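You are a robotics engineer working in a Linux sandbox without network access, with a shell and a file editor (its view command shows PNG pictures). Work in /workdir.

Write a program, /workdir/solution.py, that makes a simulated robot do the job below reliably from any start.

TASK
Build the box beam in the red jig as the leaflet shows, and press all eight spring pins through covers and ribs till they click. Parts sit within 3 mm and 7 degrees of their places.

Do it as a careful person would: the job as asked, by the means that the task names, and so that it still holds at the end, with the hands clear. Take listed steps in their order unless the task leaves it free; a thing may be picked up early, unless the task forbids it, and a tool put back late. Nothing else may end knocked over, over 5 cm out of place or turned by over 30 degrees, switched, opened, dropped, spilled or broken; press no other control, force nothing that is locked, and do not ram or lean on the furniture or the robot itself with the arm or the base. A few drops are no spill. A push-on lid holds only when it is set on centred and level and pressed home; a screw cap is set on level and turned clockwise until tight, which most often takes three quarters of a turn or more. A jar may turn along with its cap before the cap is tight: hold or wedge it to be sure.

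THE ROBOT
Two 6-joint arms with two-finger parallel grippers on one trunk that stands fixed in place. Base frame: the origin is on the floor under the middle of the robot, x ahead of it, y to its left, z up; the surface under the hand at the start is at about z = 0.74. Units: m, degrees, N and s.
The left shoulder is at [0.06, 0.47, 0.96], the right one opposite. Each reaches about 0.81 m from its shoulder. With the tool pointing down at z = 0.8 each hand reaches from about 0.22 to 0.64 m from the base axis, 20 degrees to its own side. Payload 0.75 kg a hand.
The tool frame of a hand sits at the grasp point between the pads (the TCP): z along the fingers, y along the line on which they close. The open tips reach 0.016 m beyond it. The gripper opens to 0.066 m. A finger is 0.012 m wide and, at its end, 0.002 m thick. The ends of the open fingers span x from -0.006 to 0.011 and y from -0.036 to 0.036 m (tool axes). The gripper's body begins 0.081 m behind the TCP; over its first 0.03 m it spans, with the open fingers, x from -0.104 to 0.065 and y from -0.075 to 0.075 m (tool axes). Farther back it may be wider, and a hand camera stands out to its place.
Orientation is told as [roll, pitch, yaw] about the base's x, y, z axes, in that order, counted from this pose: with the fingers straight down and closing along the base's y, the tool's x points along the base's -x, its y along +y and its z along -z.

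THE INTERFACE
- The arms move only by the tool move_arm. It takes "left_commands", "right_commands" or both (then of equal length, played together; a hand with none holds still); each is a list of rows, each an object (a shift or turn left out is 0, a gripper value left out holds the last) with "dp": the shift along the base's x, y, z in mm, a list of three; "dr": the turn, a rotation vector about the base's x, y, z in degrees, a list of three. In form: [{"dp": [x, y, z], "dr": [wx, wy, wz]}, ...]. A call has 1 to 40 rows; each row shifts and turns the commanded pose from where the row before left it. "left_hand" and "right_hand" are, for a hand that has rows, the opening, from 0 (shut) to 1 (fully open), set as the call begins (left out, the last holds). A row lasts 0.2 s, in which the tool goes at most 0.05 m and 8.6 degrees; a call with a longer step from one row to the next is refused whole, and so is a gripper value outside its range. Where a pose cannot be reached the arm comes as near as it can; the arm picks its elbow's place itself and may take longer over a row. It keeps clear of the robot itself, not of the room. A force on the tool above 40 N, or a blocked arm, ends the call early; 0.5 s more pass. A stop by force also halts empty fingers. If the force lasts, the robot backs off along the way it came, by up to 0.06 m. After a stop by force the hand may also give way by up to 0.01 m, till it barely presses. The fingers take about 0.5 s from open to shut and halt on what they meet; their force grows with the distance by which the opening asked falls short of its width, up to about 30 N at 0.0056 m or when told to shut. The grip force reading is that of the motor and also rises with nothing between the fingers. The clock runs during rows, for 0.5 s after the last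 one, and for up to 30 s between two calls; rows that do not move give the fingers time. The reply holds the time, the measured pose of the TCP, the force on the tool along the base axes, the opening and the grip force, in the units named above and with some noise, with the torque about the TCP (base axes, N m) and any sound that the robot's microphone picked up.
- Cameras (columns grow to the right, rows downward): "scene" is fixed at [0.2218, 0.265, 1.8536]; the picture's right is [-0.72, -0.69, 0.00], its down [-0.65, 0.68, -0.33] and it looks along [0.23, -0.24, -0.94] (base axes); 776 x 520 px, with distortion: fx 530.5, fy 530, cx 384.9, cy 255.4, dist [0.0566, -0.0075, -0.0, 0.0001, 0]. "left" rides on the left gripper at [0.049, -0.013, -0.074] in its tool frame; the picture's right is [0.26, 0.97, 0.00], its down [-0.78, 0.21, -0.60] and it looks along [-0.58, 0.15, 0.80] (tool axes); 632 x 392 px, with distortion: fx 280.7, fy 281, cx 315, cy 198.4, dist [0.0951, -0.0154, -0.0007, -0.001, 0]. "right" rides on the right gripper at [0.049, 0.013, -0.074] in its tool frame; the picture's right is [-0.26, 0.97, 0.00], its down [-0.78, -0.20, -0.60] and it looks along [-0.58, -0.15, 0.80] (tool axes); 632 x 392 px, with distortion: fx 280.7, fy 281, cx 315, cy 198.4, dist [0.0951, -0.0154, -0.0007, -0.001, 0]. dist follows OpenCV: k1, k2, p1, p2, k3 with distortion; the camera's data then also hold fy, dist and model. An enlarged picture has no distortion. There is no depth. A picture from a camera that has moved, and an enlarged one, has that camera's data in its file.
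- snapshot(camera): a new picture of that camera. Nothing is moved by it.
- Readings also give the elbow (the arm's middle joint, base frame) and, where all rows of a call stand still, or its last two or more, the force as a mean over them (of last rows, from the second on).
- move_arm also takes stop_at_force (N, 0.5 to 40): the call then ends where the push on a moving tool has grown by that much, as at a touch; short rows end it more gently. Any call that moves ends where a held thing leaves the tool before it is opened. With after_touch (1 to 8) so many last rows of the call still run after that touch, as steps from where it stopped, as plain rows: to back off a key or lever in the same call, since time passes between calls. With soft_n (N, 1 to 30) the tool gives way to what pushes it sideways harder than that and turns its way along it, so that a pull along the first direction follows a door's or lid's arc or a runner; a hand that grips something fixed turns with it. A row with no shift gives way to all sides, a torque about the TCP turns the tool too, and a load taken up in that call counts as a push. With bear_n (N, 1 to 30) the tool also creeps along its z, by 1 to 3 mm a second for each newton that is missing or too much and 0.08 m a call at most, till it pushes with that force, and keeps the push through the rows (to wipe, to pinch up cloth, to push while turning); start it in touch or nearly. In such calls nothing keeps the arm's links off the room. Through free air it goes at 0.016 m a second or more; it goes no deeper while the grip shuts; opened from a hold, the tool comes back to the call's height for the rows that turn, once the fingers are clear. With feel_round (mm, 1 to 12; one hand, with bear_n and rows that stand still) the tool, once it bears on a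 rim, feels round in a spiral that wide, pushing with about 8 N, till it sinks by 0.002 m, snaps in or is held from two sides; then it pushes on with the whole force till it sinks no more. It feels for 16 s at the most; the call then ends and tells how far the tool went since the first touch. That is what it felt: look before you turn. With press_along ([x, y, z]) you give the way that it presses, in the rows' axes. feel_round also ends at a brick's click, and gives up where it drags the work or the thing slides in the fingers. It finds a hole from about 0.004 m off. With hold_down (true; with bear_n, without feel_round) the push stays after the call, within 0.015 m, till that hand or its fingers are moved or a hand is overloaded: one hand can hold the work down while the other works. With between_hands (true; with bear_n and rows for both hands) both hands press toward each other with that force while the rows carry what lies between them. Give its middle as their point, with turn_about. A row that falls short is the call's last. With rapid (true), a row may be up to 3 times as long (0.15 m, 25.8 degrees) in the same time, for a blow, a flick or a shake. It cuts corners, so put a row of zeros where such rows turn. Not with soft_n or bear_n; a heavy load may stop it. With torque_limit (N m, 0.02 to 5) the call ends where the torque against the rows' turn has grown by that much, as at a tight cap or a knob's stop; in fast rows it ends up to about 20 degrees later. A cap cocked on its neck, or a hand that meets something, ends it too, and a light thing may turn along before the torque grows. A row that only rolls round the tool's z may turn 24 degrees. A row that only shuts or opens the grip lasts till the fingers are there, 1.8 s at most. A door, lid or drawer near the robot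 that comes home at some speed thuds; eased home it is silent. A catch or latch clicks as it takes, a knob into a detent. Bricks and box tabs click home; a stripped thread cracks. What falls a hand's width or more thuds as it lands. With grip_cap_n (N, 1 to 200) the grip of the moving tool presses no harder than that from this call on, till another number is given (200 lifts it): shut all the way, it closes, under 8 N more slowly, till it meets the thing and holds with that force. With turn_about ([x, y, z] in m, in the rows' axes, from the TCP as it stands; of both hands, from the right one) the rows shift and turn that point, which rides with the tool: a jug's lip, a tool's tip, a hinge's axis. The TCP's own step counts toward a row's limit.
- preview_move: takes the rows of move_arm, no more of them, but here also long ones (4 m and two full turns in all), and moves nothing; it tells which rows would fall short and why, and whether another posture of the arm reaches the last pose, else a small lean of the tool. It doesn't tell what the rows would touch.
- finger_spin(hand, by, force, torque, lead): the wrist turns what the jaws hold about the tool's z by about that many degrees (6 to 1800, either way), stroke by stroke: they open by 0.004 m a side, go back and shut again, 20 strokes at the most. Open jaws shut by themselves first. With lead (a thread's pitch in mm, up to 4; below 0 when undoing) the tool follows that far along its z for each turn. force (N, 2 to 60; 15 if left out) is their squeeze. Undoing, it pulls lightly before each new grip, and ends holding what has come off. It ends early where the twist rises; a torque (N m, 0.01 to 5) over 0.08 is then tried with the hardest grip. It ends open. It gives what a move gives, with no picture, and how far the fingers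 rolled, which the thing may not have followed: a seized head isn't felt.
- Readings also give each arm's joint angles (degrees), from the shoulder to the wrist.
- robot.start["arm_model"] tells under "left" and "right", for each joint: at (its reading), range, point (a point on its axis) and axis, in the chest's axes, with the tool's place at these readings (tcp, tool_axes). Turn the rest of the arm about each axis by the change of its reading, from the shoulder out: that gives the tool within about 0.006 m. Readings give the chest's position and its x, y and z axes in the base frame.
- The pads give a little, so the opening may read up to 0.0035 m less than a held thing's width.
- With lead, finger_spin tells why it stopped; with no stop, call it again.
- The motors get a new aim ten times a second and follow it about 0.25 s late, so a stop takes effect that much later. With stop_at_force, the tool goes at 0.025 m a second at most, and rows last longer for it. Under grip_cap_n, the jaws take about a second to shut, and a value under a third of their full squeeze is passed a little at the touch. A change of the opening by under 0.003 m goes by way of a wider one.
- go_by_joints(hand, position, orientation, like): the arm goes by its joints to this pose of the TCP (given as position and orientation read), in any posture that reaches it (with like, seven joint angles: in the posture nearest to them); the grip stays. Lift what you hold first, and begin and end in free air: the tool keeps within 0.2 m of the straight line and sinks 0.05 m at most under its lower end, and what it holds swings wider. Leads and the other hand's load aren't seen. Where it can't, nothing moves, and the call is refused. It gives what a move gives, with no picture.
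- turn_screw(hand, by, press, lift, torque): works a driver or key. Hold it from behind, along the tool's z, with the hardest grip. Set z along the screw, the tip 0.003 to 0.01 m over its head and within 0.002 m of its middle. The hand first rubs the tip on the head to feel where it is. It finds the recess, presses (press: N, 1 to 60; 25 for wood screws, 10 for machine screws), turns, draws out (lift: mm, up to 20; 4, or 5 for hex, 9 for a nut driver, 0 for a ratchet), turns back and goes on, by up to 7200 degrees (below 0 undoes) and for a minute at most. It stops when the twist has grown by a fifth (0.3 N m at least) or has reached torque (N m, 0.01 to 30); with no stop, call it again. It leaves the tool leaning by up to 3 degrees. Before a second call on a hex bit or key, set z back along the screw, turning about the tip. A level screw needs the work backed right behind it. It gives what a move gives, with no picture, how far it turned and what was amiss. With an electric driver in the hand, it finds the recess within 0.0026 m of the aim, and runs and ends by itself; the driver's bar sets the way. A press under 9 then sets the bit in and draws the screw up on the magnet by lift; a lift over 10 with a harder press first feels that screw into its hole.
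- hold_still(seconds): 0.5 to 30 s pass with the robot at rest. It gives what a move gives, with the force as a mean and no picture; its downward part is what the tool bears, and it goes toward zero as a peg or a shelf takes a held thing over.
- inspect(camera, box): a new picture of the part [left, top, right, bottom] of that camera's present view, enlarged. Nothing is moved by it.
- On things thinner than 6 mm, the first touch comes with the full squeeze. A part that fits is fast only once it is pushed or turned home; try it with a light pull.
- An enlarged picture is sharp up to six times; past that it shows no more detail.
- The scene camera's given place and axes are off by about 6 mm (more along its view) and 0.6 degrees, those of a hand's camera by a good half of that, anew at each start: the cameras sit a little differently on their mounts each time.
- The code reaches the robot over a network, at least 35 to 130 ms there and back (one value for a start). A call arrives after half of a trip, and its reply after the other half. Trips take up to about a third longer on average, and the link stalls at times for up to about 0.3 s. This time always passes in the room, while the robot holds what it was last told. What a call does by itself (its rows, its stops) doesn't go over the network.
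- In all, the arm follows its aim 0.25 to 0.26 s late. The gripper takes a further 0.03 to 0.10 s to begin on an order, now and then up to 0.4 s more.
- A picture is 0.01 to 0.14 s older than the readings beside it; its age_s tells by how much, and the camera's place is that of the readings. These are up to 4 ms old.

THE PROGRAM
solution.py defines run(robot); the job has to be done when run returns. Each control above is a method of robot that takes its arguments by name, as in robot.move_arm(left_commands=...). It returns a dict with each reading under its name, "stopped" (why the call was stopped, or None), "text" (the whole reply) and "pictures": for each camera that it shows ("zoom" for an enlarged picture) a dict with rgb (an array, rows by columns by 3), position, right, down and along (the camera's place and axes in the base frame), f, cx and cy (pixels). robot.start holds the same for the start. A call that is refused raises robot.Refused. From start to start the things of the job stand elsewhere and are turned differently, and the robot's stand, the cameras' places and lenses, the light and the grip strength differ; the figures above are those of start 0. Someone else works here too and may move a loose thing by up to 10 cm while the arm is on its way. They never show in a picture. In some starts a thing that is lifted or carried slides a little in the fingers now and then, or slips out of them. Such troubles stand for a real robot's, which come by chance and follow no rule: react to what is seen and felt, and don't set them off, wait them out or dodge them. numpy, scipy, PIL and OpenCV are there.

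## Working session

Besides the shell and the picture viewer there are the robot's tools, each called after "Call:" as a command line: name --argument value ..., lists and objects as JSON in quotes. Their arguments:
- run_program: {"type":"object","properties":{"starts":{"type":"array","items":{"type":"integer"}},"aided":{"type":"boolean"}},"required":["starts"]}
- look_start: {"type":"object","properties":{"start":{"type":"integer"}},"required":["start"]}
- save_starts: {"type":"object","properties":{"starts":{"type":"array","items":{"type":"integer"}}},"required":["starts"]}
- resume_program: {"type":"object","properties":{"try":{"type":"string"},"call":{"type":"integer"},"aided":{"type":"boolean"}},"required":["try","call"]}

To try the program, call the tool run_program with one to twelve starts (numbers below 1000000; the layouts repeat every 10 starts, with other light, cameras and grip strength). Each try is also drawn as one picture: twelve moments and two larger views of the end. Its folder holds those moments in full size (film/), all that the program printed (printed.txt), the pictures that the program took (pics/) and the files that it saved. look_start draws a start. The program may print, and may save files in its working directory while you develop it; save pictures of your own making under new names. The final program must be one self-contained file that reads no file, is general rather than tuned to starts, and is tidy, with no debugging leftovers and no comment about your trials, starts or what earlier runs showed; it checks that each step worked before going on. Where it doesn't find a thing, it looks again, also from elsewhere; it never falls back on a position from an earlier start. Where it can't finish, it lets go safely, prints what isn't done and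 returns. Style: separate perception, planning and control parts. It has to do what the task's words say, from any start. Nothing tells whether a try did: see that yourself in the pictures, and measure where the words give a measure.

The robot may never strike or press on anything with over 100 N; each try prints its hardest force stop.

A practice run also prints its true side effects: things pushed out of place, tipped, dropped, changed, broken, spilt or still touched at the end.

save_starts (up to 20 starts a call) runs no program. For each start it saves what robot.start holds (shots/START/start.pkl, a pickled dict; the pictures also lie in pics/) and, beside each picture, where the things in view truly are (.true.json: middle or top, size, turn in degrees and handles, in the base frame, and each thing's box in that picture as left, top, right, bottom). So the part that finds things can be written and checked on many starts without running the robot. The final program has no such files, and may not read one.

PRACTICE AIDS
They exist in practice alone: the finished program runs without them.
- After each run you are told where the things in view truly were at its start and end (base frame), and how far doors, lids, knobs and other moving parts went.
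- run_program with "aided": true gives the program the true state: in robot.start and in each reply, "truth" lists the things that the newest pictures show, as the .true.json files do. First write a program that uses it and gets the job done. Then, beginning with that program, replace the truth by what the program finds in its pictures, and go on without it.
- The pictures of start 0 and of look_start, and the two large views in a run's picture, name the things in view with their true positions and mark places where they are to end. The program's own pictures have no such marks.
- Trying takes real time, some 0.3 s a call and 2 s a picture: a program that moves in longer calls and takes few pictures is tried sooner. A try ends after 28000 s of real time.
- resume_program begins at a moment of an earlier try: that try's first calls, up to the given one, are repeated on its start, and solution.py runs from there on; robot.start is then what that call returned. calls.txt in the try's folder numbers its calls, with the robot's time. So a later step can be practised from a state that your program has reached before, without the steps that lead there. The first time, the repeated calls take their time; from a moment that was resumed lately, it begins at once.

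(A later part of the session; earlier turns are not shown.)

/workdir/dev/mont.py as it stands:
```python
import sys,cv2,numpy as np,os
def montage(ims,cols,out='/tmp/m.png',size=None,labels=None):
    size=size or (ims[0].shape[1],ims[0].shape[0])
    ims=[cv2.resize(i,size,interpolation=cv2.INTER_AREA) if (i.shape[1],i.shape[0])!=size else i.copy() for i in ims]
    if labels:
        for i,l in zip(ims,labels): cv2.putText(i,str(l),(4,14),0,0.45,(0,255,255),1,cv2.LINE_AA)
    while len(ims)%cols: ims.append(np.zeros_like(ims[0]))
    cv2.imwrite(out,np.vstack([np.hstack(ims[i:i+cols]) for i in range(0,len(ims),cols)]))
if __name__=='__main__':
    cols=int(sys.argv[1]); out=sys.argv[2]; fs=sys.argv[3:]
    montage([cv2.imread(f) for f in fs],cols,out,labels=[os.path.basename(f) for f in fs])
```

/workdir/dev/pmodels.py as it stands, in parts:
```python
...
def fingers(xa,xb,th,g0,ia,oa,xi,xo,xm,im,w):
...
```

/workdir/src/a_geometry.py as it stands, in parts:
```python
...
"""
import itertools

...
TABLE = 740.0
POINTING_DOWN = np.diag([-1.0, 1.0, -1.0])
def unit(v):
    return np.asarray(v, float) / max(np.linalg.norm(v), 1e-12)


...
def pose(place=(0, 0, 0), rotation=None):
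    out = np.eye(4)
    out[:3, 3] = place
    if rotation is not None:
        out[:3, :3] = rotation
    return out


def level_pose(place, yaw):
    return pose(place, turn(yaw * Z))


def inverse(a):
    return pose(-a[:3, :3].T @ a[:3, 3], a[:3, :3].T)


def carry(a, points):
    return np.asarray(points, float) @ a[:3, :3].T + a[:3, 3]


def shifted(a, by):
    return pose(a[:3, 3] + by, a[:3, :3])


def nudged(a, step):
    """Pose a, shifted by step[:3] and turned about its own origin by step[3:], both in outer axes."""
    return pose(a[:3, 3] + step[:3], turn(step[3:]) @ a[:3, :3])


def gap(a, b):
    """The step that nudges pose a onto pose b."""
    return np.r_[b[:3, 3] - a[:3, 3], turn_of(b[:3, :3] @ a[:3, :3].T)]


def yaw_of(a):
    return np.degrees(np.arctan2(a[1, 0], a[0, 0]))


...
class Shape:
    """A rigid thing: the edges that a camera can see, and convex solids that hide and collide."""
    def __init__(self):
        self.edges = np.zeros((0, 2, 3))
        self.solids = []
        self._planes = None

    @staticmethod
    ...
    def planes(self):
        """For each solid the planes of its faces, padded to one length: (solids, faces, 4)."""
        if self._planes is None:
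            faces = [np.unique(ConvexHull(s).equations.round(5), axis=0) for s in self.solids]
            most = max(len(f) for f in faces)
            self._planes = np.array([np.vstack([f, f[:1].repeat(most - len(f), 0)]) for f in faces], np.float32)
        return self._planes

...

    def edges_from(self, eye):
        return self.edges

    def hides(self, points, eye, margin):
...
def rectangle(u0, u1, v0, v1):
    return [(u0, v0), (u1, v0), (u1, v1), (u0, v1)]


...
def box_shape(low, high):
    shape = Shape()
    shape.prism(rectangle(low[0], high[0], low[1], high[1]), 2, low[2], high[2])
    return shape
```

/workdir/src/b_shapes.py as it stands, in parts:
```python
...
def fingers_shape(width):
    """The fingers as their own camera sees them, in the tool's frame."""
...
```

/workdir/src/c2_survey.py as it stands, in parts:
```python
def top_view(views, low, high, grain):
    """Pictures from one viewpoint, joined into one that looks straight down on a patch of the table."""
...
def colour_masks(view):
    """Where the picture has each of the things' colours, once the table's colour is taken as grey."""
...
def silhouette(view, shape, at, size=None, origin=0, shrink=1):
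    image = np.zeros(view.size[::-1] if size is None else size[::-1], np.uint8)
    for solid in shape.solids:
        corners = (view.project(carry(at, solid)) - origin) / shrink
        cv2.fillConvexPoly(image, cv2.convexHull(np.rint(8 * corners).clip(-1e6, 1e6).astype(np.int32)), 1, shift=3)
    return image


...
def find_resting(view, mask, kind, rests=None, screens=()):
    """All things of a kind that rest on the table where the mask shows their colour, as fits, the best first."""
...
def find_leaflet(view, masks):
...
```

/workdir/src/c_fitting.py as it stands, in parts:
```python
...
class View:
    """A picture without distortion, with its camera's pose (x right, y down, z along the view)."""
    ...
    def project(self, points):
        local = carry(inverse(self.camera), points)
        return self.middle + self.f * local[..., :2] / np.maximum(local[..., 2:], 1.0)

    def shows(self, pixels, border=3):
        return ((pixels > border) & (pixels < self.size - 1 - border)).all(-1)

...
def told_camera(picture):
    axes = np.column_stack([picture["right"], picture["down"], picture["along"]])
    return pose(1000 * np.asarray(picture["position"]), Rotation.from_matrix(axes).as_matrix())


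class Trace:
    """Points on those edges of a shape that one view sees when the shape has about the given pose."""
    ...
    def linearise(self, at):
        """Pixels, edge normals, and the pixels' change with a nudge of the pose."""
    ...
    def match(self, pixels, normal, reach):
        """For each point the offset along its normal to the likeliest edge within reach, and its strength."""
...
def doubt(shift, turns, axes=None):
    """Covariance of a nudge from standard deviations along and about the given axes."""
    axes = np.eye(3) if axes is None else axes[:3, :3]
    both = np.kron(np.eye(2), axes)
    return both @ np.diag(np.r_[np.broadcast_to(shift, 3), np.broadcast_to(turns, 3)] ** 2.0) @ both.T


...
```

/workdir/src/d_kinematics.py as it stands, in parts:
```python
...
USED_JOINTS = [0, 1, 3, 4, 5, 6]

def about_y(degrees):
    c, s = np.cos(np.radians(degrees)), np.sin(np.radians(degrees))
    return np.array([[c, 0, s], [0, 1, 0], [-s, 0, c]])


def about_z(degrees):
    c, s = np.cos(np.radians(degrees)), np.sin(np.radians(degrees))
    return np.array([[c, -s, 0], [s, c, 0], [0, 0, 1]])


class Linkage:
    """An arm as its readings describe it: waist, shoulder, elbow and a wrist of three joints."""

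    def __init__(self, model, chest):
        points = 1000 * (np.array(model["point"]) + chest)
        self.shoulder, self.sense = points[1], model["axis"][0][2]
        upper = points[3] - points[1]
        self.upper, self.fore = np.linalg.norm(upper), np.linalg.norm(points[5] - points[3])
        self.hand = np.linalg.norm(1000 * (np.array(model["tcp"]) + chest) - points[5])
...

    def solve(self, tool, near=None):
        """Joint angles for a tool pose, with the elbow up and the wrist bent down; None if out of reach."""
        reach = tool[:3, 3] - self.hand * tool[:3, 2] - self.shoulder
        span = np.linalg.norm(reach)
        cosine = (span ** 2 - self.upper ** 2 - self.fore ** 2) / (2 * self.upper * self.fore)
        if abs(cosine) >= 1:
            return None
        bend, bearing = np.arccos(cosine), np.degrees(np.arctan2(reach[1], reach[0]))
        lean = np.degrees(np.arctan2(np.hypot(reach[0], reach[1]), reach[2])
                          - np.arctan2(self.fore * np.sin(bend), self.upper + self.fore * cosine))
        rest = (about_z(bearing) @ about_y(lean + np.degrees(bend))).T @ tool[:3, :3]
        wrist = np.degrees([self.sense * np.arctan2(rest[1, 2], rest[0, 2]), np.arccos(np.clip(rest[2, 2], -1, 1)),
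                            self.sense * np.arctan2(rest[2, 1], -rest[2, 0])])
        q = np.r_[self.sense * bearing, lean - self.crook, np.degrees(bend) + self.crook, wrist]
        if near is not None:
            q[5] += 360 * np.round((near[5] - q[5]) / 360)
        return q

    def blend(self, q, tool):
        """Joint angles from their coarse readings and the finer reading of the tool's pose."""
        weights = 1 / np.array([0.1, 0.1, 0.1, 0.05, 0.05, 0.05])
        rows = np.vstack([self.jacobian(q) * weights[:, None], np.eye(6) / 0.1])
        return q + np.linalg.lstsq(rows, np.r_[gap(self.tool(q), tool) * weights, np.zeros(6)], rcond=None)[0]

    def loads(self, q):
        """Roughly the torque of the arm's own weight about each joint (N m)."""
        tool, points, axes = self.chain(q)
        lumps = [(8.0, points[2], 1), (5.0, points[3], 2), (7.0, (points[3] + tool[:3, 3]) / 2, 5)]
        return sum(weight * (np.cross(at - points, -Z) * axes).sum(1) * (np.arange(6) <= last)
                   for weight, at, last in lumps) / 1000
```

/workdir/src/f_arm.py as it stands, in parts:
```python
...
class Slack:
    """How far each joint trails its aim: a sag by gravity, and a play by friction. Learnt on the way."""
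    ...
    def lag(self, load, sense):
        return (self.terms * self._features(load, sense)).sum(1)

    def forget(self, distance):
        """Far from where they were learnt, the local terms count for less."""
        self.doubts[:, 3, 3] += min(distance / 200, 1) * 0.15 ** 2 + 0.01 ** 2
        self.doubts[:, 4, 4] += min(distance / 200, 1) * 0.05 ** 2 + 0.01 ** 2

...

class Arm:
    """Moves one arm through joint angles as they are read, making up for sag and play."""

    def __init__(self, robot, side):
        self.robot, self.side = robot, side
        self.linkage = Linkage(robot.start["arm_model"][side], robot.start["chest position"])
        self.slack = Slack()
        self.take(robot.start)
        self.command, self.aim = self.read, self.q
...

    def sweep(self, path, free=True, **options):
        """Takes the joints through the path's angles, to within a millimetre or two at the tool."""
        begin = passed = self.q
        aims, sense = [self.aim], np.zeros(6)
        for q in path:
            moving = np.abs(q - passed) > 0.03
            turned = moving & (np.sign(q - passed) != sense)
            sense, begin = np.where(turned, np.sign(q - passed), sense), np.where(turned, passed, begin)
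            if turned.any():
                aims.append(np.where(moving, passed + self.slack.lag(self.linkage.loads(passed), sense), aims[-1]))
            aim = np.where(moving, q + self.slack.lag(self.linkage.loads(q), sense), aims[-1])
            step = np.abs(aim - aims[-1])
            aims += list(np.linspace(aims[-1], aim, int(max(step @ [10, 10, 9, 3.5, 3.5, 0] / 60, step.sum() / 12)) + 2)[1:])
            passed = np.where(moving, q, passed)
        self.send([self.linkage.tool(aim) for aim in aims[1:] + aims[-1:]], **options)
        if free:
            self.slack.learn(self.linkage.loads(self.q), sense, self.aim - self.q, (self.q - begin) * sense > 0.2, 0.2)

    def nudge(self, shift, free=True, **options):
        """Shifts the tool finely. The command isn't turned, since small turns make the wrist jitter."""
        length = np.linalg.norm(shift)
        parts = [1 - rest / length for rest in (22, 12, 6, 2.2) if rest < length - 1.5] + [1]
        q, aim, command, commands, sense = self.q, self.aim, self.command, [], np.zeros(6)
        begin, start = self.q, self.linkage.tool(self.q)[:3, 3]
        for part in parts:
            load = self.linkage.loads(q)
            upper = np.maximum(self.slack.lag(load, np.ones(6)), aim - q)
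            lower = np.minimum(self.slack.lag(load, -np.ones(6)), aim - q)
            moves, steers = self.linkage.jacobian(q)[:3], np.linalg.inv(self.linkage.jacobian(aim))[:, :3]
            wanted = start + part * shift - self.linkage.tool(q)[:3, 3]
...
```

```bash
cd /workdir; python3 - <<'E'
p='/workdir/src/d_kinematics.py'; s=open(p).read()
a=s.index('def about_y'); b=s.index('class Linkage')
s=s[:a]+'''def about_y(degrees):
    c, s = np.cos(np.radians(degrees)), np.sin(np.radians(degrees))
    return np.array([[c, 0, s], [0, 1, 0], [-s, 0, c]])


def about_z(degrees):
    c, s = np.cos(np.radians(degrees)), np.sin(np.radians(degrees))
    return np.array([[c, -s, 0], [s, c, 0], [0, 0, 1]])


def read_pose(reply, side):
    rotation = Rotation.from_euler("xyz", reply[f"{side}_orientation"], degrees=True).as_matrix()
    return pose(1000 * np.array(reply[f"{side}_position"]), rotation @ POINTING_DOWN)


'''+s[b:]
a=s.index('    def solve('); b=s.index('    def blend')
s=s[:a]+'''    def solve(self, tools, near=None):
        """Joint angles for tool poses, with the elbow up and the wrist bent down; out of reach, at full stretch."""
        reach = tools[..., :3, 3] - self.hand * tools[..., :3, 2] - self.shoulder
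        cosine = ((reach ** 2).sum(-1) - self.upper ** 2 - self.fore ** 2) / (2 * self.upper * self.fore)
        bend, bearing = np.arccos(np.clip(cosine, -1, 1)), np.arctan2(reach[..., 1], reach[..., 0])
        lean = (np.arctan2(np.hypot(reach[..., 0], reach[..., 1]), reach[..., 2])
                - np.arctan2(self.fore * np.sin(bend), self.upper + self.fore * np.cos(bend)))
        cb, sb, cp, sp = (f(a)[..., None] for a in (bearing, lean + bend) for f in (np.cos, np.sin))
        out = cb * tools[..., 0, :3] + sb * tools[..., 1, :3]
        across = cb * tools[..., 1, :3] - sb * tools[..., 0, :3]
        under, along = cp * out - sp * tools[..., 2, :3], sp * out + cp * tools[..., 2, :3]
        q = np.degrees(np.stack([self.sense * bearing, lean, bend, self.sense * np.arctan2(across[..., 2], under[..., 2]),
                                 np.arccos(np.clip(along[..., 2], -1, 1)),
                                 self.sense * np.arctan2(along[..., 1], -along[..., 0])], -1))
        q += [0, -self.crook, self.crook, 0, 0, 0]
        if near is not None:
            q[..., 5] += 360 * np.round((near[5] - q[..., 5]) / 360)
        return q

'''+s[b:]
s+='''


class ArmModel:
    """An arm as it truly stands: its joints' zero points are off, and so is its camera's place beside the fingers."""

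    ERRORS = [1.5, 1.0, 1.0, 3.0, 2.0, 3.0, 2.0, 2.0, 2.0, 0.4, 0.4, 0.4]

    def __init__(self, start, side):
        self.side = side
        self.linkage = Linkage(start["arm_model"][side], start["chest position"])
        self.told_fingers = inverse(told_camera(start["pictures"][side])) @ read_pose(start, side)
        self.fingers = self.told_fingers
        self.errors = np.zeros(12)

    def tool(self, q, errors=None):
        errors = self.errors if errors is None else errors
        return self.linkage.tool(q + errors[:6]) @ nudged(np.eye(4), errors[6:])

    def camera(self, q, errors=None):
        return self.tool(q, errors) @ inverse(self.fingers)

    def joints(self, tools, near=None):
        q = self.linkage.solve(tools @ inverse(nudged(np.eye(4), self.errors[6:]))) - self.errors[:6]
        q[..., 5] = (q[..., 5] + 180) % 360 - 180
        if near is not None:
            q[..., 5] += 360 * np.round((near[5] - q[..., 5]) / 360)
        return q

    def strain(self, q):
        """A cost for postures near full stretch, near a straight wrist or near a joint's end; infinite past them."""
        bend, wrist = q[..., 2] - self.linkage.crook, q[..., 4]
        cost = (np.maximum(50 - bend, 0) / 18) ** 2 + (np.maximum(42 - wrist, 0) / 16) ** 2
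        cost += (np.maximum(np.abs(q[..., 5]) - 160, 0) / 10) ** 2 + (np.maximum(np.abs(q[..., 3]) - 70, 0) / 30) ** 2
        inside = ((q > self.linkage.limits[:, 0] + 3) & (q < self.linkage.limits[:, 1] - 3)).all(-1)
        return np.where(inside & (bend > 17) & (wrist > 13) & (np.abs(q[..., 3]) < 120), cost, np.inf)


class Calibration:
    """Finds both arms' errors and the jig's pose from the hand cameras' sightings of the jig and of the fingers."""

    def __init__(self, models, jig):
        self.models, self.sightings, self.finger_fits = models, [], {model: [] for model in models}
        self.prior = np.r_[np.zeros(24), jig[:2, 3], yaw_of(jig)]
        self.prior_doubt = np.r_[ArmModel.ERRORS, ArmModel.ERRORS, 15, 15, 1.0]
        self.terms, self.spread = self.prior.copy(), np.diag(self.prior_doubt ** 2)

    def jig(self, terms=None):
        x, y, yaw = (self.terms if terms is None else terms)[24:]
        return level_pose((x, y, TABLE), yaw)

    def _misfit(self, model, q, seen):
        """How far a pose seen from the camera is off the jig's, and how that changes with the terms."""
        first = 12 * self.models.index(model)

        def misfit(terms):
            return gap(self.jig(terms), model.camera(q, terms[first:first + 12]) @ seen)

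        now = misfit(self.terms)
        return now, np.column_stack([(misfit(self.terms + step) - now) / 0.01 for step in 0.01 * np.eye(27)])

    def expected_doubt(self, model, q):
        change = self._misfit(model, q, inverse(model.camera(q)) @ self.jig())[1]
        return change @ self.spread @ change.T + doubt(1.0, 0.3)

    def see_fingers(self, model, fit):
        """Takes a fit of the fingers, made in the camera's own frame."""
        fits = self.finger_fits[model]
        fits.append(fit)
        weights = [np.linalg.inv(f.spread + doubt(0.1, 0.05)) for f in fits]
        pull = sum(weight @ gap(model.told_fingers, f.at) for weight, f in zip(weights, fits))
        model.fingers = nudged(model.told_fingers, np.linalg.solve(sum(weights), pull))

    def see_jig(self, model, q, seen, spread):
        """Takes the jig's pose in the camera's frame, and solves for all terms anew; odd sightings count for less."""
        self.sightings.append((model, q, seen, np.linalg.inv(spread + doubt(0.35, 0.12))))
        for round_ in range(5):
            normal = np.diag(self.prior_doubt ** -2.0)
            pull = normal @ (self.prior - self.terms)
            for *sighting, weight in self.sightings:
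                misfit, change = self._misfit(*sighting)
                weight = weight / (1 + (misfit @ weight @ misfit / 40) * (round_ > 1))
                normal += change.T @ weight @ change
                pull -= change.T @ weight @ misfit
            self.spread = np.linalg.inv(normal)
            self.terms = self.terms + self.spread @ pull
        for model, errors in zip(self.models, self.terms[:24].reshape(2, 12)):
            model.errors = errors
'''
open(p,'w').write(s)
E
cat > src/e_planning.py <<'E'


# ======================================================================================
# PLANNING: room for the hand, grasps, and ways from a part's place to its goal
# ======================================================================================

FULL_OPENING = 66.0
PLATFORM = box_shape((-200, -620, 700), (190, 620, 835))
FREE_HEIGHT = TABLE + 100


@functools.lru_cache(maxsize=None)
def hand_shape(opening, side):
    """The room that a hand takes, in the tool's frame; all but the fingers have some to spare."""
    shape, half = Shape(), opening / 2
    sections = [(16, -3, 8, 0, 2.2), (-34, -19, 19, 3, 21), (-45, -22, 27, 3, 23), (-76, -27, 27, 3, 26)]
    for sign in (1, -1):
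        rings = [[(x, sign * (half + y), z) for x, y in rectangle(*sides)] for z, *sides in sections]
        shape.solids += [np.vstack(rings[:2]), np.vstack(rings[1:])]
    camera = -13 if side == "left" else 13
    for low, high in (((-32, -78, -110), (27, 78, -73)), ((-118, -28, -143), (-55, 28, -87)),
                      ((20, camera - 17, -100), (68, camera + 17, -66)), ((-58, -36, -235), (40, 36, -106))):
        shape.solid(rectangle(low[0], high[0], low[1], high[1]), 2, low[2], high[2])
    return shape


def depth_in(planes, points):
    """The least distance of the points from the convex solids; below zero inside."""
    if not len(planes) or not len(points):
        return np.inf
    return float((planes[..., :3] @ points.T.astype(np.float32) + planes[..., 3:]).max(1).min())


class Room:
    """What a hand may run into: the table and some shapes, each a (shape, pose)."""

    def __init__(self, things):
        self.things = [(shape, at, inverse(at), carry(at, shape.corners())) for shape, at in things]
        self.low = np.array([corners.min(0) for *_, corners in self.things]).reshape(-1, 3)
        self.high = np.array([corners.max(0) for *_, corners in self.things]).reshape(-1, 3)

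    def clearance(self, shape, at, enough=8.0):
        """How far a shape stays from everything, up to enough."""
        solids = [carry(at, solid) for solid in shape.solids]
        corners, back = np.vstack(solids), inverse(at)
        low, high = (np.array([extreme(solid, 0) for solid in solids]) for extreme in (np.min, np.max))
        meets = ((low[:, None] < self.high + enough) & (high[:, None] > self.low - enough)).all(2)
        least = min(enough, corners[:, 2].min() - TABLE)
        for index in np.flatnonzero(meets.any(0)):
            other, there, from_there, _ = self.things[index]
            least = min(least, depth_in(other.planes(), carry(from_there, corners)),
                        depth_in(shape.planes()[meets[:, index]], carry(back @ there, other.ridges())))
        return least


def raised(model, tool, points, height):
    """The tool lifted till these points of it are at that height, and drawn in as far as the reach asks."""
    tool = shifted(tool, max(height - carry(tool, points)[:, 2].min(), 0) * Z)
    inward = unit((model.linkage.shoulder - tool[:3, 3] + model.linkage.hand * tool[:3, 2]) * [1, 1, 0])
    for _ in range(40):
        if model.joints(tool)[2] > model.linkage.crook + 19:
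            break
        tool = shifted(tool, 4 * inward)
    return tool


def straight(model, start, end, near):
    steps = int(np.linalg.norm(gap(start, end)) / 30) + 1
    return [model.joints(nudged(start, gap(start, end) * k / steps), near) for k in range(1, steps + 1)]


def plan_path(model, q, goal, carried, room):
    """Joint angles that lead up, over the things and down to the goal. Carried: the (shape, pose) on the tool."""
    points = np.vstack([carry(at, shape.corners()) for shape, at in carried])
    start, end = model.tool(q), model.joints(goal)
    trials = []
    for height, draw in itertools.product((0, 30, 70, 130), (0, 60, 140)):
        ups = [raised(model, tool, points, FREE_HEIGHT + height) for tool in (start, goal)]
        ins = [shifted(up, draw * unit((model.linkage.shoulder - up[:3, 3]) * [1, 1, 0])) for up in ups]
        first, last = model.joints(ins[0], q), model.joints(ins[1], end)
        between = [model.tool(step) for step in np.linspace(first, last, int(np.abs(last - first).max() / 12) + 3)]
        least = min(min(carry(tool, points)[:, 2].min() - FREE_HEIGHT + 20 for tool in between),
                    min(room.clearance(shape, tool @ at, 25) - 15 for tool in between[1:-1] for shape, at in carried))
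        path = straight(model, start, ups[0], q) + [first, last, model.joints(ups[1], end)]
        trials.append((least, path + straight(model, ups[1], goal, end)))
        if least > 9:
            break
    return max(trials, key=lambda trial: trial[0])[1]
E
python3 - <<'E'
p='/workdir/src/a_geometry.py'; s=open(p).read()
s=s.replace("import itertools","import functools\nimport itertools")
s=s.replace("        self._planes = None\n","        self._planes = self._ridges = None\n")
s=s.replace('''    def edges_from(self, eye):
        return self.edges
''','''    def ridges(self):
        """Points along the edges of the solids."""
        if self._ridges is None:
            points = []
            for solid in self.solids:
                hull = ConvexHull(solid)
                for face, others, plane in zip(hull.simplices, hull.neighbors, hull.equations):
                    for k in np.flatnonzero(hull.equations[others, :3] @ plane[:3] < 0.999):
                        a, b = solid[np.sort(np.delete(face, k))]
                        length = np.linalg.norm(b - a)
                        points.append(np.linspace(a, b, int(length / (2.5 if length < 190 else 6)) + 2))
            points = np.vstack(points)
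            self._ridges = points[np.unique(np.rint(points / 1.2), axis=0, return_index=True)[1]]
        return self._ridges

    def edges_from(self, eye):
        return self.edges
''')
open(p,'w').write(s)

p='/workdir/src/f_arm.py'; s=open(p).read()
a=s.index('class Arm:'); b=s.index('    def sweep(')
s=s[:a]+'''class Setback(Exception):
    """A step did not work out; the message says what was seen or felt."""


class Arm:
    """Moves one arm to true poses, making up for its errors, its sag and its play."""

    def __init__(self, robot, side):
        self.robot, self.side = robot, side
        self.model, self.slack = ArmModel(robot.start, side), Slack()
        self.linkage = self.model.linkage
        self.take(robot.start)
        self.command, self.aim, self.astray = self.read, self.q, True
        self.opening, self.load, self.parked = FULL_OPENING, None, False

    @property
    def tool(self):
        return self.model.tool(self.q)

    @property
    def width(self):
        return 1000 * float(self.reading("grip_width"))

    def reading(self, name):
        return np.array(self.reply[f"{self.side}_{name}"], float)

    def take(self, reply):
        self.reply, self.read = reply, read_pose(reply, self.side)
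        self.q = self.linkage.blend(self.reading("joint angles")[USED_JOINTS], self.read)

    def look(self, box=None):
        """A picture of the hand's camera, placed by the arm's model, in which the fingers count as a screen."""
        reply = self.robot.snapshot(camera=self.side) if box is None else self.robot.inspect(camera=self.side, box=box)
        picture = reply["pictures"][self.side if box is None else "zoom"]
        self.read = told_camera(picture) @ self.model.told_fingers
        self.q = self.linkage.blend(self.q, self.read)
        view = View(picture, self.model.camera(self.q))
        view.screens = [(fingers_shape(self.width), self.tool)]
        return view

    def anchor(self):
        """Gives the robot an absolute command near the present pose, so that the commanded pose is known."""
        wanted = self.linkage.tool(self.q + self.slack.lag(self.linkage.loads(self.q), np.zeros(6)))
        place = wanted[:3, 3].round()
        angles = Rotation.from_matrix(wanted[:3, :3] @ POINTING_DOWN).as_euler("xyz", degrees=True).round()
        self.take(self.robot.go_by_joints(hand=self.side, position=(place / 1000).tolist(), orientation=angles.tolist(),
                                          like=np.insert(self.q, 2, 0).round(1).tolist()))
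        self.command = pose(place, Rotation.from_euler("xyz", angles, degrees=True).as_matrix() @ POINTING_DOWN)
        self.aim, self.astray = self.linkage.solve(self.command, self.q), False

    def send(self, commands, opening=None, **options):
        """Sends the commanded pose through these poses. The robot rounds each row's shift to tenths."""
        rows = []
        for command in commands:
            whole = gap(self.command, command)
            parts = int(max(np.linalg.norm(whole[:3]) / 48, np.linalg.norm(whole[3:]) / 8.3)) + 1
            for _ in range(parts):
                rows.append(np.r_[(whole[:3] / parts).round(1), (whole[3:] / parts).round(2)])
                self.command = nudged(self.command, rows[-1])
        if opening is not None and opening != self.opening:
            self.opening, options[f"{self.side}_hand"] = opening, min(opening / FULL_OPENING, 1.0)
        self.aim, self.parked, before = self.linkage.solve(self.command, self.aim), False, self.read
        for first in range(0, len(rows), 40):
            listed = [{"dp": row[:3].tolist(), "dr": row[3:].tolist()} for row in rows[first:first + 40]]
            self.take(self.robot.move_arm(**{f"{self.side}_commands": listed}, **options))
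            if self.reply["stopped"]:
                self.command, self.aim, self.astray = self.read, self.q, True
                raise Setback(f"the {self.side} arm was stopped: {self.reply['stopped']}")
        self.slack.forget(np.linalg.norm(gap(before, self.read) * [1, 1, 1, 3, 3, 3]))

    def grip(self, opening, **options):
        self.send([self.command], opening, **options)

    def travel(self, goal, room, opening=None):
        """Goes over the things to a tool pose."""
        carried = [(hand_shape(max(self.width, opening or 0) // 4 * 4 + 4, self.side), np.eye(4))]
        if self.load:
            carried.append((self.load.kind.shape, self.load.in_hand))
        if self.astray:
            self.anchor()
        self.sweep(plan_path(self.model, self.q, goal, carried, room), opening=opening)

    def park(self, room):
        """Swings the arm out to its side, clear of the work and of the scene camera's view."""
        if not self.parked:
            outward = 1 if self.side == "left" else -1
            self.travel(pose(self.linkage.shoulder + (70, 250 * outward, 60), about_z(75 * outward) @ POINTING_DOWN), room)
            self.parked = True

'''+s[b:]
s=s.replace('''        length = np.linalg.norm(shift)
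        parts''','''        shift = self.linkage.tool(self.model.joints(shifted(self.tool, shift)))[:3, 3] - self.linkage.tool(self.q)[:3, 3]
        length = np.linalg.norm(shift)
        parts''')
open(p,'w').write(s)
E
cat > src/g_cell.py <<'E'


# ======================================================================================
# CONTROL: what is known of the table, and how the robot looks for it
# ======================================================================================

SURVEYED = np.array([200, -680]), np.array([900, 680])


class Thing:
    """A thing on the bench. It is loose on the table, held, set in the beam, or fixed."""

    def __init__(self, kind, at, state="loose"):
        self.kind, self.at, self.state = kind, at, state
        self.in_hand, self.failures = None, 0


class Bench:
    """The two arms, the cameras, and the things that they have found."""

    def __init__(self, robot):
        self.robot = robot
        self.arms = [Arm(robot, "left"), Arm(robot, "right")]
        self.things, self.table_edge = [], 290.0
        self.scene = View(robot.start["pictures"]["scene"])

    def of(self, kind, state=None):
        return [thing for thing in self.things if thing.kind is kind and state in (None, thing.state)]

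    def shapes(self, *left_out):
        return [(thing.kind.shape, thing.at) for thing in self.things if thing not in left_out and thing.state != "held"]

    def room(self, *left_out):
        return Room(self.shapes(*left_out) + [(PLATFORM, np.eye(4))])

    def scene_views(self, low, high):
        """Enlarged pictures of the scene camera that cover a patch of the table."""
        grid = np.stack(np.meshgrid(*(np.arange(a, b, 20.0) for a, b in zip(low, high)), [TABLE]), -1).reshape(-1, 3)
        pixels = self.scene.project(grid)
        pixels = pixels[self.scene.shows(pixels)]
        distance = np.linalg.norm(np.median(grid, axis=0) - self.scene.camera[:3, 3])
        size = self.scene.size * min(0.8 * self.scene.f / distance, 1.0)
        views = []
        while len(pixels):
            corner = np.clip(pixels[pixels[:, 0].argmin()] - 20, 0, None)
            corner[1] = pixels[pixels[:, 0] < corner[0] + size[0] - 20, 1].min() - 20
            corner = np.clip(corner, 0, self.scene.size - size)
            box = np.r_[corner, corner + size].astype(int).tolist()
            views.append(View(self.robot.inspect(camera="scene", box=box)["pictures"]["zoom"], self.scene.camera))
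            inner = np.where(corner > 0, corner + 8, -1), np.where(corner + size < self.scene.size - 1, corner + size - 8, 1e4)
            pixels = pixels[~((pixels > inner[0]) & (pixels < inner[1])).all(1)]
        return views

    def calibrate(self, jig):
        """Each hand looks at the jig and at its own fingers from several sides. Gives the jig's true pose."""
        calibration = Calibration([arm.model for arm in self.arms], jig)
        for arm in self.arms:
            outward = 1 if arm.side == "left" else -1
            for tilt, swing, roll, opening in ((5, 0, 0, 66), (25, -40, -60, 50), (35, 0, -150, 66),
                                               (45, 25, 120, 36), (20, 45, 70, 66), (30, -35, 150, 50)):
                target = calibration.jig()[:3, 3] + 50 * outward * Y
                tool = viewpoint(arm.model, target, 230, tilt, outward * swing, outward * roll)
                arm.travel(tool, self.room(), opening)
                view = arm.look()
                camera, view.camera, view.screens = view.camera, np.eye(4), []
                fit = fit_shape([view], fingers_shape(arm.width), arm.model.told_fingers, doubt(4.5, 0.35))
                if fit.support > 0.5:
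                    calibration.see_fingers(arm.model, fit)
                view.camera, view.screens = arm.model.camera(arm.q), [(fingers_shape(arm.width), arm.tool)]
                fit = fit_shape([view], JIG.shape, calibration.jig(), calibration.expected_doubt(arm.model, arm.q), tries=10)
                if fit.support > 0.5:
                    calibration.see_jig(arm.model, arm.q, inverse(view.camera) @ fit.at, fit.spread)
            arm.park(self.room())
        self.calibration = calibration
        return calibration.jig()
E
cat >> src/e_planning.py <<'E'


def viewpoint(model, target, distance, tilt, swing, roll):
    """A tool pose whose camera faces the target. The tool tilts away from the shoulder, swung aside, and is rolled."""
    away = target - model.linkage.shoulder
    rotation = about_z(np.degrees(np.arctan2(away[1], away[0])) + swing) @ about_y(-tilt) @ POINTING_DOWN @ about_z(roll)
    camera = pose(rotation=rotation) @ inverse(model.fingers)
    tool = pose(target - distance * camera[:3, 2] - camera[:3, 3], rotation)
    return raised(model, tool, hand_shape(FULL_OPENING, model.side).corners(), FREE_HEIGHT)
E
cat > dev/build.py <<'E'
import sys,glob
parts=sorted(glob.glob('/workdir/src/*.py'))
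s=''.join(open(p).read() for p in parts)
for tail in sys.argv[1:]: s+='\n\n'+open(tail).read()
open('/workdir/solution.py','w').write(s)
compile(s,'solution.py','exec'); print(len(s.splitlines()),'lines')
E
ls src; mv src/c_fitting.py src/c1_fitting.py
cat > dev/vis.py <<'E'
import sys,pickle,time,glob
sys.path[:0]=['/workdir/dev']
exec(''.join(open(p).read() for p in sorted(glob.glob('/workdir/src/*.py'))))
from mont import montage
np.set_printoptions(precision=2,suppress=True,linewidth=170)
def overlay(view,items,scale=1,img=None):
    im=cv2.resize(view.rgb[:,:,::-1],None,fx=scale,fy=scale,interpolation=cv2.INTER_CUBIC).copy() if img is None else img
    for shape,at,*rest in items:
        t=Trace(view,shape,at,rest[0] if rest else (),count=2000)
        if not len(t.points): continue
        px,n,_=t.linearise(at); off,st=t.match(px,n,1.5)
        for p,o,s in zip(px,off,st):
            c=(0,255,0) if s>0.3 and abs(o)<1.3 else (0,0,255)
            q=((p+0.5)*scale-0.5).round().astype(int); im[q[1],q[0]]=c
            if scale>1: im[q[1]:q[1]+2,q[0]:q[0]+2]=c
    return im
def load(run,zoom=True):
    L=pickle.load(open(f'/workdir/runs/{run}/log.pkl','rb'))
    return [l for l in L if l[0]=='pic' and (not zoom or 'dist' not in l[3])]
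E
cat > /tmp/t1.py <<'E'
import pickle,time,traceback
np.set_printoptions(precision=2,suppress=True,linewidth=170)
_fit=fit_shape
def run(robot):
    out={}
    try:
        b=Bench(robot)
        for arm in b.arms: arm.park(b.room())
        views=b.scene_views(*SURVEYED); print(len(views),'tiles')
        top=top_view(views,*SURVEYED,0.8); M=colour_masks(top)
        lf=find_leaflet(top,M); b.things.append(Thing(LEAFLET,lf,'fixed'))
        jig=find_resting(top,M['red']&(silhouette(top,LEAFLET.shape,lf)==0),JIG)[0]
        print('jig',jig.at[:3,3],yaw_of(jig.at),jig.support)
        out.update(top=(top.rgb,top.f,top.middle,top.camera,top.seen),jig0=jig.at,truth=robot.start.get('truth'),start={k:v for k,v in robot.start.items()})
        global fit_shape
        def f(views,shape,guess,spread,*a,**k):
            r=_fit(views,shape,guess,spread,*a,**k); print('  fit',shape is JIG.shape,'%.2f'%r.support,int(r.points),gap(guess,r.at),np.sqrt(np.diag(spread))); return r
        fit_shape=f
        J=b.calibrate(jig.at); c=b.calibration
        print(J[:3,3],yaw_of(J))
        for a in b.arms: print(a.model.errors,gap(a.model.told_fingers,a.model.fingers))
        for *s,w in c.sightings: print(c._misfit(*s)[0])
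        print(np.sqrt(np.diag(c.spread)))
        out.update(jig=J,errors=[a.model.errors for a in b.arms],fingers=[a.model.fingers for a in b.arms],sightings=[(s[0].side,*s[1:]) for s in c.sightings])
    except Exception: traceback.print_exc(file=__import__('sys').stdout)
    finally: pickle.dump(out,open('log.pkl','wb')); print('\n'*3000)
E
python3 dev/build.py /tmp/t1.py
```

```text
a_geometry.py
b_shapes.py
c2_survey.py
c_fitting.py
d_kinematics.py
e_planning.py
f_arm.py
g_cell.py
1275 lines
```

Call:
run_program --starts '[0,3]' --aided true

```text
start 0: the program ran to its end; ended at 130 s after 47 calls; force stops 0; side effects: none; picture: runs/015_start0/film.png
truly, at the start (base frame, m): notched channel middle [0.418, 0.064, 0.763], turned -90.0 degrees; flanged rib middle [0.489, 0.151, 0.759], turned -4.0 degrees; flanged rib middle [0.442, 0.263, 0.759], turned -121.0 degrees; flanged rib middle [0.501, 0.557, 0.759], turned -164.0 degrees; flanged rib middle [0.336, 0.299, 0.759], turned 74.0 degrees; baffle plate middle [0.595, 0.43, 0.779], turned -90.0 degrees; baffle plate middle [0.595, 0.39, 0.779], turned -90.0 degrees; baffle plate middle [0.595, 0.35, 0.779], turned -90.0 degrees; hat cover middle [0.352, -0.183, 0.748], turned -13.0 degrees; hat cover middle [0.468, -0.162, 0.748], turned -97.0 degrees; spring pin middle [0.413, -0.269, 0.746], turned -16.0 degrees; spring pin middle [0.327, 0.208, 0.746], turned 57.0 degrees; spring pin middle [0.601, -0.31, 0.746], turned 121.0 degrees; spring pin middle [0.369, -0.1, 0.746], turned -81.0 degrees; spring pin middle [0.478, -0.28, 0.746], turned -67.0 degrees; spring pin middle [0.474, 0.043, 0.746], turned 170.0 degrees
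truly, at the end (base frame, m): notched channel middle [0.418, 0.064, 0.763], turned -90.0 degrees; flanged rib middle [0.489, 0.151, 0.759], turned -4.0 degrees; flanged rib middle [0.442, 0.263, 0.759], turned -121.0 degrees; flanged rib middle [0.501, 0.557, 0.759], turned -164.0 degrees; flanged rib middle [0.336, 0.299, 0.759], turned 74.0 degrees; baffle plate middle [0.595, 0.43, 0.779], turned -90.0 degrees; baffle plate middle [0.595, 0.39, 0.779], turned -90.0 degrees; baffle plate middle [0.595, 0.35, 0.779], turned -90.0 degrees; hat cover middle [0.352, -0.183, 0.748], turned -13.0 degrees; hat cover middle [0.468, -0.162, 0.748], turned -97.0 degrees; spring pin middle [0.413, -0.269, 0.746], turned -16.0 degrees; spring pin middle [0.327, 0.208, 0.746], turned 57.0 degrees; spring pin middle [0.601, -0.31, 0.746], turned 121.0 degrees; spring pin middle [0.369, -0.1, 0.746], turned -81.0 degrees; spring pin middle [0.478, -0.28, 0.746], turned -67.0 degrees; spring pin middle [0.474, 0.043, 0.746], turned 170.0 degrees

start 3: the program ran to its end; ended at 113 s after 43 calls; force stops 0; side effects: none; picture: runs/015_start3/film.png
truly, at the start (base frame, m): notched channel middle [0.371, 0.101, 0.763], turned -85.0 degrees; flanged rib middle [0.397, 0.305, 0.759], turned 89.0 degrees; flanged rib middle [0.673, 0.198, 0.759], turned 102.0 degrees; flanged rib middle [0.646, 0.109, 0.759], turned -174.0 degrees; flanged rib middle [0.646, 0.323, 0.759], turned 137.0 degrees; baffle plate middle [0.545, 0.33, 0.779], turned -90.0 degrees; baffle plate middle [0.545, 0.29, 0.779], turned -90.0 degrees; baffle plate middle [0.545, 0.25, 0.779], turned -90.0 degrees; hat cover middle [0.272, -0.063, 0.748], turned 104.0 degrees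; hat cover middle [0.42, -0.283, 0.748], turned -84.0 degrees; spring pin middle [0.749, -0.328, 0.746], turned 135.0 degrees; spring pin middle [0.292, -0.328, 0.746], turned -161.0 degrees; spring pin middle [0.325, -0.166, 0.746], turned 103.0 degrees; spring pin middle [0.332, -0.26, 0.746], turned -110.0 degrees; spring pin middle [0.41, -0.165, 0.746], turned -19.0 degrees; spring pin middle [0.626, -0.193, 0.746], turned -118.0 degrees
truly, at the end (base frame, m): notched channel middle [0.371, 0.101, 0.763], turned -85.0 degrees; flanged rib middle [0.397, 0.305, 0.759], turned 89.0 degrees; flanged rib middle [0.673, 0.198, 0.759], turned 102.0 degrees; flanged rib middle [0.646, 0.109, 0.759], turned -174.0 degrees; flanged rib middle [0.646, 0.323, 0.759], turned 137.0 degrees; baffle plate middle [0.545, 0.33, 0.779], turned -90.0 degrees; baffle plate middle [0.545, 0.29, 0.779], turned -90.0 degrees; baffle plate middle [0.545, 0.25, 0.779], turned -90.0 degrees; hat cover middle [0.272, -0.063, 0.748], turned 104.0 degrees; hat cover middle [0.42, -0.283, 0.748], turned -84.0 degrees; spring pin middle [0.749, -0.328, 0.746], turned 135.0 degrees; spring pin middle [0.292, -0.328, 0.746], turned -161.0 degrees; spring pin middle [0.332, -0.26, 0.746], turned -110.0 degrees; spring pin middle [0.41, -0.165, 0.746], turned -19.0 degrees; spring pin middle [0.626, -0.193, 0.746], turned -118.0 degrees; spring pin middle [0.411, -0.083, 0.746], turned 101.0 degrees
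```

```bash
cd /workdir; for k in 0 3; do grep -v '^$' runs/015_start$k/printed.txt; done
```

```text
9 tiles
jig [556.56 126.29 739.71] 90.45186721400694 0.7740546203070197
  fit False 0.73 251 [ 0.08  3.69  0.38 -0.06  0.1  -0.06] [4.5  4.5  4.5  0.35 0.35 0.35]
  fit True 0.70 456 [ 4.1  -7.38 -3.24  0.71  1.09  3.89] [22.38 23.98 13.79  2.66  2.57  3.78]
  fit False 0.64 232 [ 0.09  3.62  0.58 -0.15  0.06 -0.01] [4.5  4.5  4.5  0.35 0.35 0.35]
  fit True 0.70 614 [-1.48  0.18 -0.87 -0.    0.44 -0.08] [2.38 2.47 1.97 0.42 0.7  0.43]
  fit False 0.77 249 [ 0.04  3.58  0.88 -0.09  0.12 -0.09] [4.5  4.5  4.5  0.35 0.35 0.35]
  fit True 0.73 734 [-1.04  1.51  0.09  0.1  -0.13  0.06] [3.51 3.71 2.   0.75 0.76 0.42]
  fit False 0.71 219 [ 0.06  3.62  0.34 -0.25  0.13  0.06] [4.5  4.5  4.5  0.35 0.35 0.35]
  fit True 0.69 701 [ 0.3  -0.93  0.07 -0.11  0.07 -0.04] [2.28 1.55 1.34 0.44 0.44 0.43]
  fit False 0.72 250 [ 0.14  3.63  0.71 -0.02  0.09  0.  ] [4.5  4.5  4.5  0.35 0.35 0.35]
  fit True 0.72 681 [-0.11 -0.27  0.04 -0.05  0.06  0.07] [1.07 1.09 1.04 0.32 0.33 0.32]
  fit False 0.71 234 [ 0.1   3.66  0.25 -0.18  0.11  0.04] [4.5  4.5  4.5  0.35 0.35 0.35]
  fit True 0.75 767 [-0.11  0.85 -0.69  0.21 -0.11  0.01] [1.11 1.26 1.17 0.33 0.37 0.32]
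  fit False 0.71 231 [-0.29 -1.01  2.91 -0.05  0.04 -0.27] [4.5  4.5  4.5  0.35 0.35 0.35]
  fit True 0.74 527 [-5.65 -6.04 -1.34  0.94  2.33 -1.28] [22.89 21.3  17.2   2.75  2.83  3.46]
  fit False 0.70 215 [-0.24 -0.95  2.61 -0.15 -0.01 -0.24] [4.5  4.5  4.5  0.35 0.35 0.35]
  fit True 0.69 475 [-0.38 -0.35 -1.28 -0.14  0.12  0.03] [2.08 2.05 1.79 0.38 0.51 0.41]
  fit False 0.73 229 [-0.17 -1.19  3.37 -0.07 -0.05 -0.22] [4.5  4.5  4.5  0.35 0.35 0.35]
  fit True 0.67 550 [ 0.58 -1.35 -0.12  0.01 -0.23 -0.1 ] [3.41 3.5  2.08 0.69 0.73 0.39]
  fit False 0.72 202 [-0.23 -0.95  2.45 -0.1  -0.06 -0.22] [4.5  4.5  4.5  0.35 0.35 0.35]
  fit True 0.70 512 [-0.04  0.38  0.67 -0.   -0.03 -0.04] [1.88 1.26 1.14 0.35 0.38 0.37]
  fit False 0.73 228 [-0.18 -1.27  3.72 -0.03 -0.04 -0.17] [4.5  4.5  4.5  0.35 0.35 0.35]
  fit True 0.66 213 [ 0.14 -0.61 -0.87  0.16  0.03 -0.06] [1.28 1.3  1.2  0.35 0.36 0.32]
  fit False 0.71 213 [-0.16 -1.18  3.13 -0.09 -0.06 -0.15] [4.5  4.5  4.5  0.35 0.35 0.35]
  fit True 0.66 221 [ 0.33 -0.48 -0.73  0.14  0.02 -0.04] [1.08 1.07 1.13 0.34 0.34 0.31]
[557.87 110.12 740.  ] 90.29938610019828
[-0.31 -0.27  0.29  0.78 -1.17 -4.72  1.54  0.05  0.85 -0.15 -0.12  0.08] [ 0.08  3.63  0.57 -0.12  0.12 -0.03]
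[ 0.7   0.25 -0.3  -2.04 -0.78 -0.29  0.49  0.58 -0.31  0.16  0.09 -0.01] [-0.22 -1.12  3.13 -0.08 -0.03 -0.21]
[-0.12 -0.03 -0.08 -0.05  0.12 -0.05]
[ 0.17  0.01 -0.1  -0.03  0.05  0.01]
[-0.12 -0.03  0.49 -0.05  0.09 -0.06]
[ 0.15 -0.16 -0.22 -0.07  0.14 -0.03]
[ 0.03  0.06 -0.09 -0.04  0.11  0.04]
[-0.07  0.14 -0.05  0.09 -0.04 -0.04]
[-0.38  0.08  0.36  0.04  0.2   0.09]
[-0.07 -0.16 -0.14 -0.07  0.14  0.06]
[ 0.05 -0.05  0.08  0.04 -0.04  0.  ]
[-0.16 -0.07  0.53 -0.11  0.01 -0.07]
[ 0.16 -0.1  -0.59  0.17 -0.06 -0.05]
[ 0.28 -0.33 -0.57  0.14 -0.01 -0.04]
[0.08 0.18 0.19 0.07 0.06 0.43 0.37 0.33 0.83 0.08 0.09 0.4  0.08 0.2  0.27 0.09 0.1  0.41 0.28 0.34 0.79 0.11 0.1  0.4  0.81 0.91 0.13]
4 tiles
jig [503.48   7.53 736.47] 90.22879229361001 0.7783417937239722
  fit False 0.73 233 [ 1.63 -1.48  2.38 -0.14 -0.02  0.3 ] [4.5  4.5  4.5  0.35 0.35 0.35]
  fit True 0.80 518 [ 2.3  -4.13  2.57 -0.03 -1.67 -2.36] [23.85 23.59 14.44  2.67  2.67  3.71]
  fit False 0.69 217 [ 1.62 -1.49  2.29 -0.21  0.01  0.28] [4.5  4.5  4.5  0.35 0.35 0.35]
  fit True 0.80 488 [-0.36  1.34 -1.09  0.1   0.03  0.16] [2.21 2.3  1.83 0.39 0.7  0.43]
  fit False 0.80 234 [ 1.57 -1.47  2.23 -0.2   0.02  0.29] [4.5  4.5  4.5  0.35 0.35 0.35]
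  fit True 0.78 611 [-0.22  1.56 -0.27  0.3  -0.28  0.05] [3.59 3.83 1.99 0.76 0.72 0.4 ]
  fit False 0.73 205 [ 1.58 -1.31  1.51 -0.23  0.04  0.28] [4.5  4.5  4.5  0.35 0.35 0.35]
  fit True 0.75 649 [-0.82 -1.14  0.28  0.01  0.14 -0.2 ] [2.22 1.41 1.25 0.44 0.42 0.42]
  fit False 0.78 231 [ 1.62 -1.64  2.92 -0.18  0.01  0.26] [4.5  4.5  4.5  0.35 0.35 0.35]
  fit True 0.77 213 [-0.75  0.35  0.28  0.09  0.02  0.08] [1.34 1.35 1.28 0.35 0.36 0.32]
  fit False 0.74 217 [ 1.6  -1.48  2.09 -0.24  0.01  0.29] [4.5  4.5  4.5  0.35 0.35 0.35]
  fit True 0.76 213 [-0.17 -0.07  0.35  0.08 -0.    0.03] [1.07 1.07 1.12 0.33 0.34 0.32]
  fit False 0.75 263 [ 0.04 -1.07 -4.46  0.31 -0.04  0.14] [4.5  4.5  4.5  0.35 0.35 0.35]
  fit True 0.81 575 [ 7.12  1.09 -1.56 -1.35 -1.06  0.17] [19.65 18.95 14.71  2.66  2.68  3.64]
  fit False 0.67 239 [ 0.03 -1.2  -3.92  0.2  -0.05  0.15] [4.5  4.5  4.5  0.35 0.35 0.35]
  fit True 0.81 405 [-0.75 -0.42 -0.73 -0.13 -0.06  0.  ] [2.01 2.14 1.61 0.36 0.47 0.39]
  fit False 0.80 262 [ 0.11 -1.15 -4.31  0.35 -0.1   0.17] [4.5  4.5  4.5  0.35 0.35 0.35]
  fit True 0.76 624 [ 1.3  -1.63  0.26 -0.26 -0.6  -0.26] [3.41 3.74 1.94 0.67 0.7  0.37]
  fit False 0.73 225 [ 0.02 -1.08 -4.67  0.12 -0.04  0.04] [4.5  4.5  4.5  0.35 0.35 0.35]
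  fit True 0.77 565 [ 0.2  -0.02  0.06 -0.41 -0.08 -0.24] [2.31 1.32 1.2  0.34 0.4  0.39]
  fit False 0.74 262 [ 0.08 -1.16 -4.27  0.37 -0.06  0.19] [4.5  4.5  4.5  0.35 0.35 0.35]
  fit True 0.77 217 [-1.4  -1.01 -0.02 -0.04  0.04 -0.15] [1.23 1.36 1.21 0.34 0.35 0.32]
  fit False 0.74 241 [ 0.06 -1.18 -4.29  0.28 -0.07  0.16] [4.5  4.5  4.5  0.35 0.35 0.35]
  fit True 0.77 222 [-0.65 -0.08  0.18 -0.06  0.   -0.11] [1.08 1.07 1.12 0.33 0.33 0.31]
[503.79  11.77 740.  ] 90.24609913739134
[-0.78 -0.03 -0.2   1.42  1.47  1.09  1.05 -0.86  0.59 -0.16  0.06 -0.02] [ 1.61 -1.52  2.37 -0.2   0.02  0.29]
[-0.64 -0.18  0.15  2.32  0.06 -1.52  1.36  0.64  0.22  0.28 -0.27 -0.03] [ 0.06 -1.14 -4.31  0.28 -0.07  0.15]
[-0.05 -0.03 -0.06  0.04  0.21  0.02]
[-0.01 -0.1  -0.36  0.05  0.16  0.14]
[ 0.4  -0.11  0.25  0.17  0.08  0.03]
[ 0.08 -0.18  0.03  0.12  0.18 -0.05]
[-0.15  0.12 -0.01  0.19  0.03  0.15]
[-0.23  0.02  0.05  0.21  0.06  0.09]
[ 0.1   0.13 -0.12  0.02  0.06  0.02]
[ 0.17  0.09 -0.66 -0.12  0.02 -0.08]
[ 0.37  0.22  0.11 -0.21  0.15 -0.06]
[ 0.04  0.03  0.08 -0.14  0.17  0.01]
[ 0.02 -0.11  0.35 -0.05 -0.07 -0.18]
[-0.34 -0.04  0.18 -0.06 -0.01 -0.1 ]
[0.11 0.21 0.27 0.09 0.06 0.41 0.27 0.33 0.75 0.11 0.09 0.4  0.11 0.2  0.26 0.08 0.06 0.41 0.27 0.32 0.73 0.11 0.08 0.4  1.14 1.28 0.14]
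```

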